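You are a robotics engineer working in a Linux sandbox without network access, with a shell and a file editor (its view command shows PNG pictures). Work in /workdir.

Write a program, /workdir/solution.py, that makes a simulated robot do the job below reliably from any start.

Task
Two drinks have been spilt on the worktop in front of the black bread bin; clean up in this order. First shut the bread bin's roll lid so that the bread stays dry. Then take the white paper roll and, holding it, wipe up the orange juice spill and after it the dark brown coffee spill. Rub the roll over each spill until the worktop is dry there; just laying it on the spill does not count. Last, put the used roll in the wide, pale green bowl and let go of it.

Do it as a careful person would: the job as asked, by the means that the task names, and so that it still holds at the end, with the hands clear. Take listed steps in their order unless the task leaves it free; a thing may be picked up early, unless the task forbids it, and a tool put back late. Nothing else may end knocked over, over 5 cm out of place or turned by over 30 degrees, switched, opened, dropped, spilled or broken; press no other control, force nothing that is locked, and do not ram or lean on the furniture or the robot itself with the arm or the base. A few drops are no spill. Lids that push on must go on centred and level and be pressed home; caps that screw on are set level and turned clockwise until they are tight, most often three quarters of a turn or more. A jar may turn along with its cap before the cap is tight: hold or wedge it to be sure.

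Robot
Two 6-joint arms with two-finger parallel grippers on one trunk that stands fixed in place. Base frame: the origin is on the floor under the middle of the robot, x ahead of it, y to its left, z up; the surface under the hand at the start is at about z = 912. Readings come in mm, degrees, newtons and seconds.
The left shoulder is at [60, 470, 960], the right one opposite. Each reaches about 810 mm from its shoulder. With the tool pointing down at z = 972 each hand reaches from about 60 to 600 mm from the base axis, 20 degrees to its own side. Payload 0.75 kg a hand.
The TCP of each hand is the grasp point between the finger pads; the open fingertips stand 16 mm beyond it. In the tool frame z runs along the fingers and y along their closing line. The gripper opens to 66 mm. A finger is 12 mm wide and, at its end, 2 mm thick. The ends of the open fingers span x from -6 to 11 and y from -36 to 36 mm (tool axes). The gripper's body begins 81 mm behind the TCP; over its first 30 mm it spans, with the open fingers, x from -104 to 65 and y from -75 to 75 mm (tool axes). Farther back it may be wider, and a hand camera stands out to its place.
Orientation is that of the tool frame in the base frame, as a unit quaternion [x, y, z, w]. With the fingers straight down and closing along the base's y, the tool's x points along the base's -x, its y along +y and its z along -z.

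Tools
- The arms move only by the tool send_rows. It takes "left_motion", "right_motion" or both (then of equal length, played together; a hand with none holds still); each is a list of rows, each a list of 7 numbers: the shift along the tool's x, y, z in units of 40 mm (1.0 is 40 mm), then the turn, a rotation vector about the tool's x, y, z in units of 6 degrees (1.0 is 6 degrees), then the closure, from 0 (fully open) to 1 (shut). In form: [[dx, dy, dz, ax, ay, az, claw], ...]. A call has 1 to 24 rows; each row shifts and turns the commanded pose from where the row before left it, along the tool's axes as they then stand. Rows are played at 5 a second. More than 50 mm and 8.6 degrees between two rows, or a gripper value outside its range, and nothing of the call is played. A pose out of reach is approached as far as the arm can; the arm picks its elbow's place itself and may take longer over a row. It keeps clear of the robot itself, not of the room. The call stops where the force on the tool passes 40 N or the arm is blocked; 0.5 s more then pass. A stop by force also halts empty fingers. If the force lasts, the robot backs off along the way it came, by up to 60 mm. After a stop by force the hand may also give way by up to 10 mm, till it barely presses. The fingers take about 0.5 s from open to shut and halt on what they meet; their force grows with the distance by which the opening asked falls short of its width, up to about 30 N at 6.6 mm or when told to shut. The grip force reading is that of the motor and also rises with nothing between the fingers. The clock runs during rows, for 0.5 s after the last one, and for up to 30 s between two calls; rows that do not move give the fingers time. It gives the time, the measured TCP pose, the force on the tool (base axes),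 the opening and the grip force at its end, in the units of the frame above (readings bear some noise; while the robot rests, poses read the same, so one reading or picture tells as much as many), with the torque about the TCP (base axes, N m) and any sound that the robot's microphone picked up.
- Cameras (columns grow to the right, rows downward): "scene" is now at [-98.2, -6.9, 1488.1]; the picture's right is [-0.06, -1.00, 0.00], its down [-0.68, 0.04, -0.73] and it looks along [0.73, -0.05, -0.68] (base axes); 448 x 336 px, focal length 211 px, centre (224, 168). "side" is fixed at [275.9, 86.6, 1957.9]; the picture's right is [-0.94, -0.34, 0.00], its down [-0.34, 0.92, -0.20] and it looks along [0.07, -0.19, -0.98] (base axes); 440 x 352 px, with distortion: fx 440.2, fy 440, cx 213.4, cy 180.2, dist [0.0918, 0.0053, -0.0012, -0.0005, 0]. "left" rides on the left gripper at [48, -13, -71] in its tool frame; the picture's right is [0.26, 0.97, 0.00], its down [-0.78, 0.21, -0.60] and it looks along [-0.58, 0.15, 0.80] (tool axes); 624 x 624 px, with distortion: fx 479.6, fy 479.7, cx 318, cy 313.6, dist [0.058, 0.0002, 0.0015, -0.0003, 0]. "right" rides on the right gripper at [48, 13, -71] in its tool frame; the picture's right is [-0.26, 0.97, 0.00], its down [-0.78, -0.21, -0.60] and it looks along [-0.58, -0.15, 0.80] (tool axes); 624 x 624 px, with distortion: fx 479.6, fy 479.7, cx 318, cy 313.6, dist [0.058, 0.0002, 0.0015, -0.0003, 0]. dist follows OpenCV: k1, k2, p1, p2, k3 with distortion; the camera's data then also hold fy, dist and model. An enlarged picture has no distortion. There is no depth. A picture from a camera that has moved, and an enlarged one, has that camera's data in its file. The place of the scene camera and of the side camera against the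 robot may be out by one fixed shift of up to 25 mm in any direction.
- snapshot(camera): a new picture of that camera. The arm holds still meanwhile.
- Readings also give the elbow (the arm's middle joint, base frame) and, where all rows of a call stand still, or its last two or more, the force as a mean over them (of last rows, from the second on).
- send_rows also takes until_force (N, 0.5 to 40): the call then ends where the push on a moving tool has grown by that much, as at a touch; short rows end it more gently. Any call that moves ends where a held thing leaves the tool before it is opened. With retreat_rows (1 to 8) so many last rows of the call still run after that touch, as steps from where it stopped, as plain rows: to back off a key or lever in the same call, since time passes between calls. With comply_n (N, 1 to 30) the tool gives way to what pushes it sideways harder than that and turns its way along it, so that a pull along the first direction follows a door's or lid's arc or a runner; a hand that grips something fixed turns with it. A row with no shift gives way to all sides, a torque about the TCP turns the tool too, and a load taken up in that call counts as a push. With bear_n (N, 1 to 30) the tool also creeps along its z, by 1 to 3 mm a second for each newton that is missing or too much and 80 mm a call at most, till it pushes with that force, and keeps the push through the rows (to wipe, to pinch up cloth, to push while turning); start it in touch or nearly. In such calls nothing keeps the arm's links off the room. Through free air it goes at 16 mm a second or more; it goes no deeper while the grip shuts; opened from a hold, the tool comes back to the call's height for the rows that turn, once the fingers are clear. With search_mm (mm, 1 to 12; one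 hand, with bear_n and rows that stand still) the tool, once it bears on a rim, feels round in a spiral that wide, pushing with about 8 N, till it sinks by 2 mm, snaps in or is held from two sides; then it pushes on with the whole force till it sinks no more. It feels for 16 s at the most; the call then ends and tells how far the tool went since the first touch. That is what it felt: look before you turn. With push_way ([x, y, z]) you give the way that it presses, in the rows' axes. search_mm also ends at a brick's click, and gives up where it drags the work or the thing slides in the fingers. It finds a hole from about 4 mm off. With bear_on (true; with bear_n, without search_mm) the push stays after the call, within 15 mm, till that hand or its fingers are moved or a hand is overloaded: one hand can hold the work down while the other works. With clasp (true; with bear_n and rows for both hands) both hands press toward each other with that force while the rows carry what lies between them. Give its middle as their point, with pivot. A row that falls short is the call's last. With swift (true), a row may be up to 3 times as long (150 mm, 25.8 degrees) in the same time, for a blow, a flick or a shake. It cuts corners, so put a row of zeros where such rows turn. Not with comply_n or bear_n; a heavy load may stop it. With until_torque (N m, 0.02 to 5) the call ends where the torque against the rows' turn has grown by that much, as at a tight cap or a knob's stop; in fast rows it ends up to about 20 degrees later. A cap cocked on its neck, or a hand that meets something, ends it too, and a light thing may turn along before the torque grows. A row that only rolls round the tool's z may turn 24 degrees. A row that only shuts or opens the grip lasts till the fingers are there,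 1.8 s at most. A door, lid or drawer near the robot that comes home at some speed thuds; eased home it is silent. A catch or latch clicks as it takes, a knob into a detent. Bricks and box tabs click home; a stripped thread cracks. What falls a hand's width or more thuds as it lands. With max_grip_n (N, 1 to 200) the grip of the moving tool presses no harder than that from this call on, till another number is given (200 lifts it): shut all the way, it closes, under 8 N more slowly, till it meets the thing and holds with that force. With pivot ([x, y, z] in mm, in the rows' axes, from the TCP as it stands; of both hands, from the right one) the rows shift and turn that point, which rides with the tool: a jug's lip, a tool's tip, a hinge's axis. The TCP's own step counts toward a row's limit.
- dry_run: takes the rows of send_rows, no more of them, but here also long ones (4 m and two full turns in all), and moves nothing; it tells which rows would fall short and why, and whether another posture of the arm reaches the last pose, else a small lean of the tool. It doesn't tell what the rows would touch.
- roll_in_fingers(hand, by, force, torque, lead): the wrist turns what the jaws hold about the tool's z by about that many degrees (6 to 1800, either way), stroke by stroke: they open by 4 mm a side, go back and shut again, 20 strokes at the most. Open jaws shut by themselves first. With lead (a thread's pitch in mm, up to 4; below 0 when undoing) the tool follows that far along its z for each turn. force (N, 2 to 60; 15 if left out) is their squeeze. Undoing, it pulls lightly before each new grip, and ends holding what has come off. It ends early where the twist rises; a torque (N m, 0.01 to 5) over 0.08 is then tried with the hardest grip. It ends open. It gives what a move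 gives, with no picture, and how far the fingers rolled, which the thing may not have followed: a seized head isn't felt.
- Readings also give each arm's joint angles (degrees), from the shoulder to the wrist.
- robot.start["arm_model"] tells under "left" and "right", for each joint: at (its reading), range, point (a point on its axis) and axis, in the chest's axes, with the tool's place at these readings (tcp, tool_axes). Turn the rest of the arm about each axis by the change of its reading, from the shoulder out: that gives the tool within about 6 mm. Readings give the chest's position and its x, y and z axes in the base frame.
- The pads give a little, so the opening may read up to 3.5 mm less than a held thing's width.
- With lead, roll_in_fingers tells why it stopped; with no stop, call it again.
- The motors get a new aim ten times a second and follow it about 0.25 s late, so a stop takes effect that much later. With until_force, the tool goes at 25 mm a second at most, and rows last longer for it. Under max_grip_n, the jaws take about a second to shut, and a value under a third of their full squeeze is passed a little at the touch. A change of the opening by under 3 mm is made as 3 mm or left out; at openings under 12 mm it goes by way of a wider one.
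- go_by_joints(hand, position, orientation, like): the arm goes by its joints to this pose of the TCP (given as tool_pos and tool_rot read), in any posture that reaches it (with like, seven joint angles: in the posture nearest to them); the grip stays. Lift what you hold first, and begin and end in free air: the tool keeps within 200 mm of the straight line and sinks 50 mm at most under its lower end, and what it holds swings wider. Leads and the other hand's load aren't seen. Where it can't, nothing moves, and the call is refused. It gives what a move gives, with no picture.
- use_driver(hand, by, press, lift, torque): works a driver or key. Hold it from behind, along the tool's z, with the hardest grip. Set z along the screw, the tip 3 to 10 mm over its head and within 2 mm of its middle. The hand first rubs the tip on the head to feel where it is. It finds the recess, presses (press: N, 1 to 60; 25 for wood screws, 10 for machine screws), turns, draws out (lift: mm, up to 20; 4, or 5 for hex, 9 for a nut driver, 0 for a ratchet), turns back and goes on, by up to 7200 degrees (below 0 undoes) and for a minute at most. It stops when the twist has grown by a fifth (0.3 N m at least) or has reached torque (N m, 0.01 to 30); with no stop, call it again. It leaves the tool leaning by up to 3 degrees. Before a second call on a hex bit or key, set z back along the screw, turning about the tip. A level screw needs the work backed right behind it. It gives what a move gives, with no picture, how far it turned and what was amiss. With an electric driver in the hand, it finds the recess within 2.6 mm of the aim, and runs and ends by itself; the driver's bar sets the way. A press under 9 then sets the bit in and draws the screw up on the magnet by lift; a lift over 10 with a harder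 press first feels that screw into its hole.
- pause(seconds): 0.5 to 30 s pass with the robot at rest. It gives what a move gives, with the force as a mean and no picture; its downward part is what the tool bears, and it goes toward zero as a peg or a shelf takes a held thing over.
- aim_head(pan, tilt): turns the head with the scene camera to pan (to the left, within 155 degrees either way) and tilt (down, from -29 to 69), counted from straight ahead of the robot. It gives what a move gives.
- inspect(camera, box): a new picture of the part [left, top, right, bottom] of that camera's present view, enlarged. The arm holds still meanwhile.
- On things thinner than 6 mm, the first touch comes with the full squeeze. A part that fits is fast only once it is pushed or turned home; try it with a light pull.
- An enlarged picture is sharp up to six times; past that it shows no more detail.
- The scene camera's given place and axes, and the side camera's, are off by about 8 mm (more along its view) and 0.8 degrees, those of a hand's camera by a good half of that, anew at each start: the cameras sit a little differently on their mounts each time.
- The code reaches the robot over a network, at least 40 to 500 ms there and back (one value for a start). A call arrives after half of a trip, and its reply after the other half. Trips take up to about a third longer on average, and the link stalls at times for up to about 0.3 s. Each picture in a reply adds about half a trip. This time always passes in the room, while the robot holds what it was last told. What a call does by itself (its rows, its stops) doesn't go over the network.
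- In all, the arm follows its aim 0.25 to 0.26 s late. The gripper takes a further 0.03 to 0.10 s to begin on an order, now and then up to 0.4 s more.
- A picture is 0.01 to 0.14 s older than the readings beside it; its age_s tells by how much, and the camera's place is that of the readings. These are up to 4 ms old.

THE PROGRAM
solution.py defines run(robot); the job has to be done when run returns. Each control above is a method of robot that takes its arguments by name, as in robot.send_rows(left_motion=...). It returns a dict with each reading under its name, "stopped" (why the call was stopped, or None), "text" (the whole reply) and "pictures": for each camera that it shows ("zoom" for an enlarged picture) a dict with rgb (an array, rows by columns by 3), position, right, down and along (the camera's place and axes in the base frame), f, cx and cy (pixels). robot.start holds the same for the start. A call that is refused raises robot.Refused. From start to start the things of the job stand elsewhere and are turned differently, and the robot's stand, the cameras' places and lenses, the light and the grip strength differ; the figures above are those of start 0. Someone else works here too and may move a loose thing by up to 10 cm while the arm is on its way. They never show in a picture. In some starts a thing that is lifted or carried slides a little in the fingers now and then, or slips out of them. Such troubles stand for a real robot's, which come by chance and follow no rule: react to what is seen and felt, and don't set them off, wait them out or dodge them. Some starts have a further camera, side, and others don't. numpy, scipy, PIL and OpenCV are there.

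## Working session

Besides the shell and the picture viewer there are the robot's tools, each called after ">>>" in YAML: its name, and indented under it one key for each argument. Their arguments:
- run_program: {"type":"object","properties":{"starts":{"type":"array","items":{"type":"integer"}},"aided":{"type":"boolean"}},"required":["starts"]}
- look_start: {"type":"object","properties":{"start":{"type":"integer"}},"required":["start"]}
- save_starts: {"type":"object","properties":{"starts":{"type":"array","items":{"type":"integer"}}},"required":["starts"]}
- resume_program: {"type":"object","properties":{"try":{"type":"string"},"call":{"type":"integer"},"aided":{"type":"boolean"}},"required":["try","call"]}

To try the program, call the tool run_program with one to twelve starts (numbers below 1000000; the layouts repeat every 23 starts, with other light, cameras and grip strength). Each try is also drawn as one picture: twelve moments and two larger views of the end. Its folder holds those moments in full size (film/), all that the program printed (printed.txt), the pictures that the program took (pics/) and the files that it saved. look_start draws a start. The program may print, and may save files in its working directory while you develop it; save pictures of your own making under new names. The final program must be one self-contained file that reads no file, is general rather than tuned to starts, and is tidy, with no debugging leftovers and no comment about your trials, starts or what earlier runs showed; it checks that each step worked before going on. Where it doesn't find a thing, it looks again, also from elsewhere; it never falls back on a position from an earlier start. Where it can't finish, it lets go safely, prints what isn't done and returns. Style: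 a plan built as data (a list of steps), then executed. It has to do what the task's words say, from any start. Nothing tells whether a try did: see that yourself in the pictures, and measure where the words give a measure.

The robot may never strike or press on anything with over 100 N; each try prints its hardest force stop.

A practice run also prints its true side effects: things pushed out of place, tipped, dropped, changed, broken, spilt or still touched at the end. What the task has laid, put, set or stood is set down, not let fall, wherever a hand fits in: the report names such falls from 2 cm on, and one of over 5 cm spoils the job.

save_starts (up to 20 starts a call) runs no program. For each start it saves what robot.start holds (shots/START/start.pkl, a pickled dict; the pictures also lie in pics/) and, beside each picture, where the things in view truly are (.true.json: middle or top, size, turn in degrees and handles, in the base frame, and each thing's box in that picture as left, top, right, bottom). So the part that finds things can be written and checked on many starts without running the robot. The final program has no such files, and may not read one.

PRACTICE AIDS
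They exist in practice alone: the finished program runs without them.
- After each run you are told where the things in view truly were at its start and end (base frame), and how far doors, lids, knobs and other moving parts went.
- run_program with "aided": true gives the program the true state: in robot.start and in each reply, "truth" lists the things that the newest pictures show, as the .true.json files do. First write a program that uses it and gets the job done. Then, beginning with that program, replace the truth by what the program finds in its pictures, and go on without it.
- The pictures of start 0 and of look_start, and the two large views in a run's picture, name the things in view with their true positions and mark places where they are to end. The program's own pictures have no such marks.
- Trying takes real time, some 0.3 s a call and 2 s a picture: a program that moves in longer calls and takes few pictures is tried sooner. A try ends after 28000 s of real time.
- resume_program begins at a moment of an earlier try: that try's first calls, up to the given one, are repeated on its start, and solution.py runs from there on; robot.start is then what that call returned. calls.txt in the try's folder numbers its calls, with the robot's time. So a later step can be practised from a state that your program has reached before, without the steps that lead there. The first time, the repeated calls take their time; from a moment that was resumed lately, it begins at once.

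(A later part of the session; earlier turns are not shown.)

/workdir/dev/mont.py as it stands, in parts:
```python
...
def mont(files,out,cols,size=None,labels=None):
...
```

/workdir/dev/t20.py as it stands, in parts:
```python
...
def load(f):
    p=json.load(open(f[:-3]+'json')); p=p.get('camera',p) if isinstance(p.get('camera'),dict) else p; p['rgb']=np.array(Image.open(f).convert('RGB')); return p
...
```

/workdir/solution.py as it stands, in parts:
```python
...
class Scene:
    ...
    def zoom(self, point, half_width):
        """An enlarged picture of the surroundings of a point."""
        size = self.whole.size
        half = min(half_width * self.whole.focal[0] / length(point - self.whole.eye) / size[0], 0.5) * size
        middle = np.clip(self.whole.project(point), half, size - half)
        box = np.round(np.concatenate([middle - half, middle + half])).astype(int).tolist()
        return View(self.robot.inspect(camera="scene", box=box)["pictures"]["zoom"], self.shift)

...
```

View /workdir/dev/m1.png

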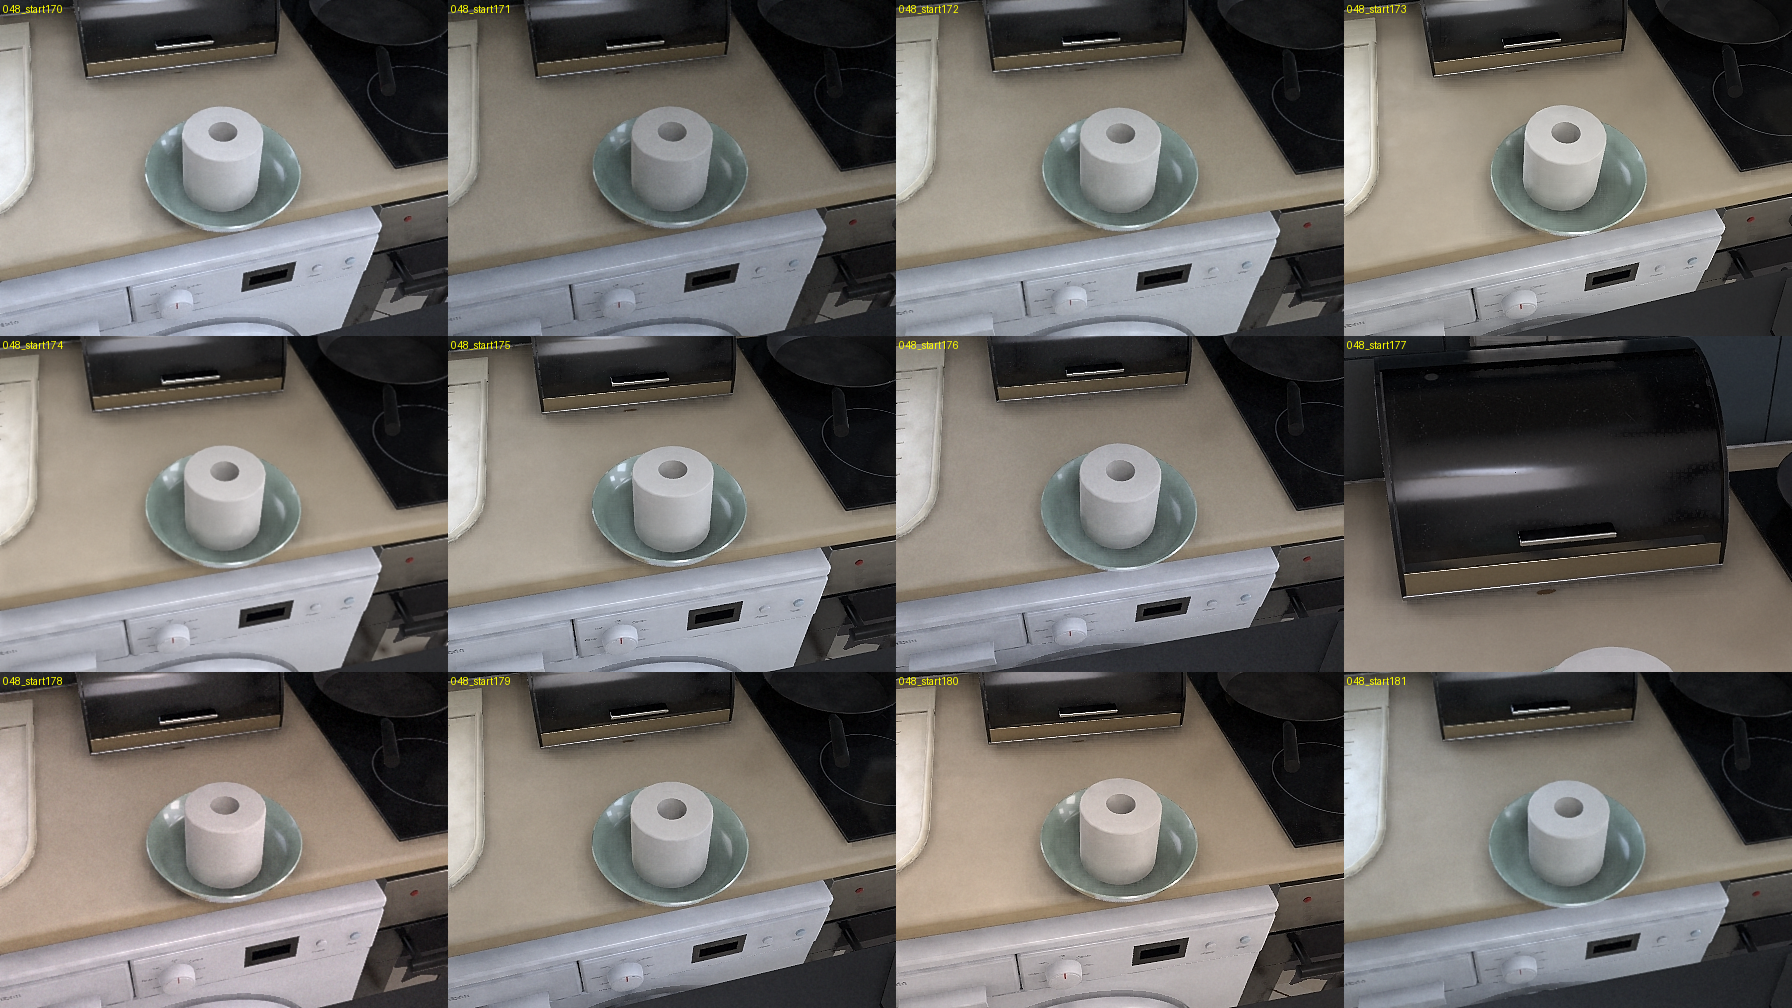

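View /workdir/runs/048_start176/film.png

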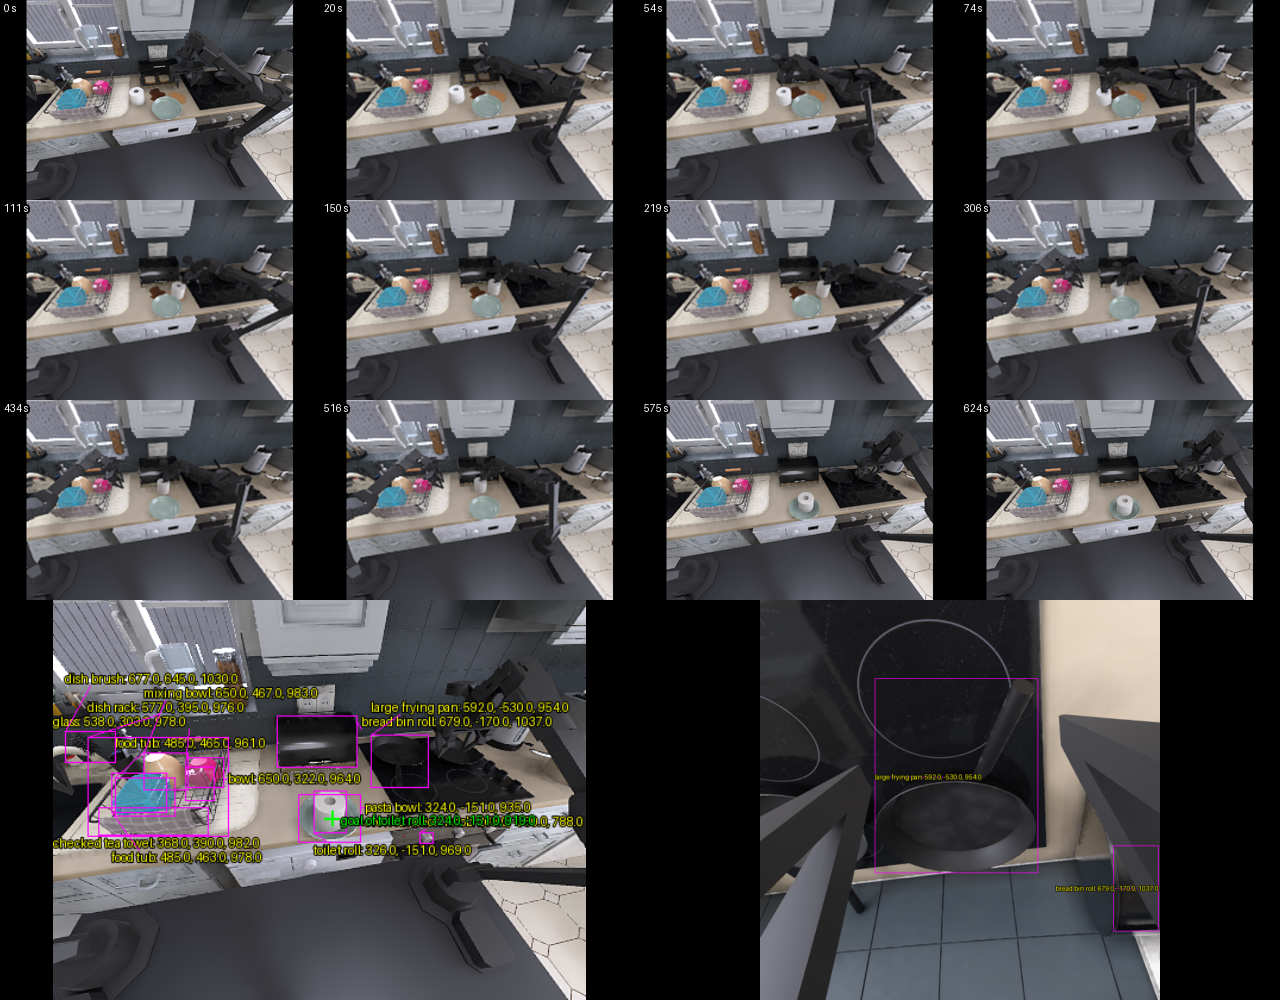

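```bash
cd /workdir/dev; python3 - <<'EOF'
from t20 import *
num=lambda f:int(os.path.basename(f).split('_')[0])
ims=[];lab=[]
for d in sorted(glob.glob('/workdir/runs/048_*')):
    L=[f for f in sorted(glob.glob(d+'/pics/*left.png'),key=num) if num(f)>0]
    P=[np.array(load(f)['position']) for f in L]
    first=[f for f,p in zip(L,P) if np.linalg.norm(p-P[-1])<25][0]
    z=[f for f in sorted(glob.glob(d+'/pics/*zoom.png'),key=num) if num(f)<num(first)][-1]
    ims.append(Image.open(z).convert('RGB').resize((360,270))); lab.append(d[-3:]+' before coffee')
ims.append(Image.open(sorted(glob.glob('/workdir/runs/048_start177/pics/*zoom.png'),key=num)[-1]).convert('RGB').resize((360,270))); lab.append('177 last')
ims.append(Image.open(sorted(glob.glob('/workdir/runs/048_start177/pics/*scene.png'),key=num)[-1]).convert('RGB').crop((134,90,314,225)).resize((360,270))); lab.append('177 wide')
mont(ims,'/workdir/dev/m1.png',5,labels=lab)
EOF
cd ..; cmp solution.py runs/048_start181/solution.py && echo same; grep -n -E "^import|^from" solution.py
```

```text
same
8:import copy
10:import cv2
11:import numpy as np
12:from scipy import ndimage, signal
13:from scipy.spatial.transform import Rotation
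```

View /workdir/dev/m1.png

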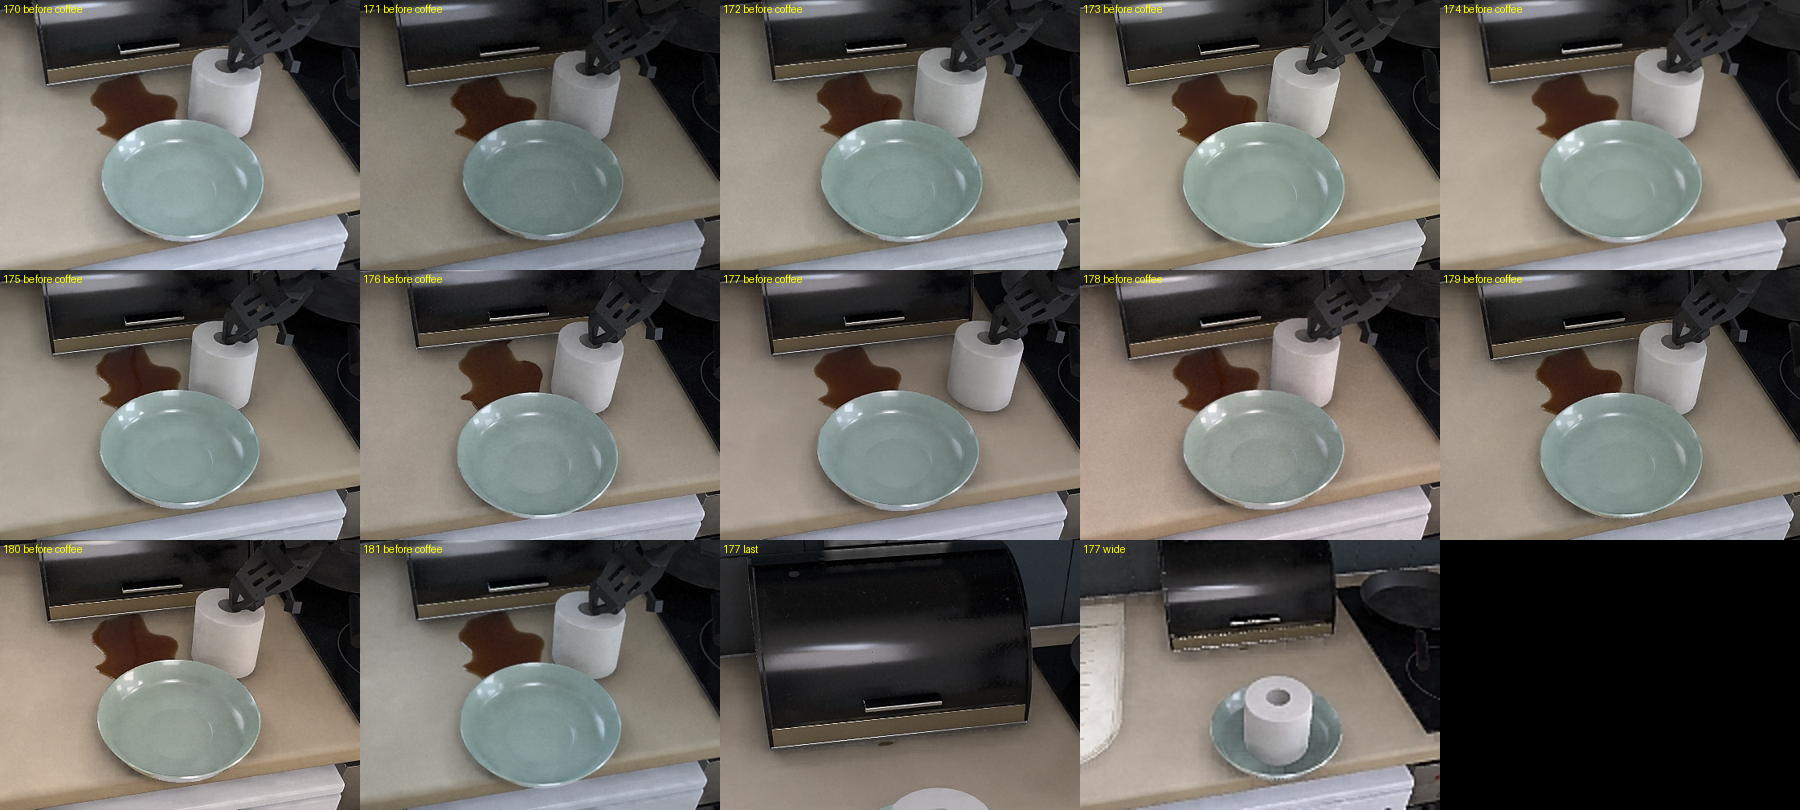

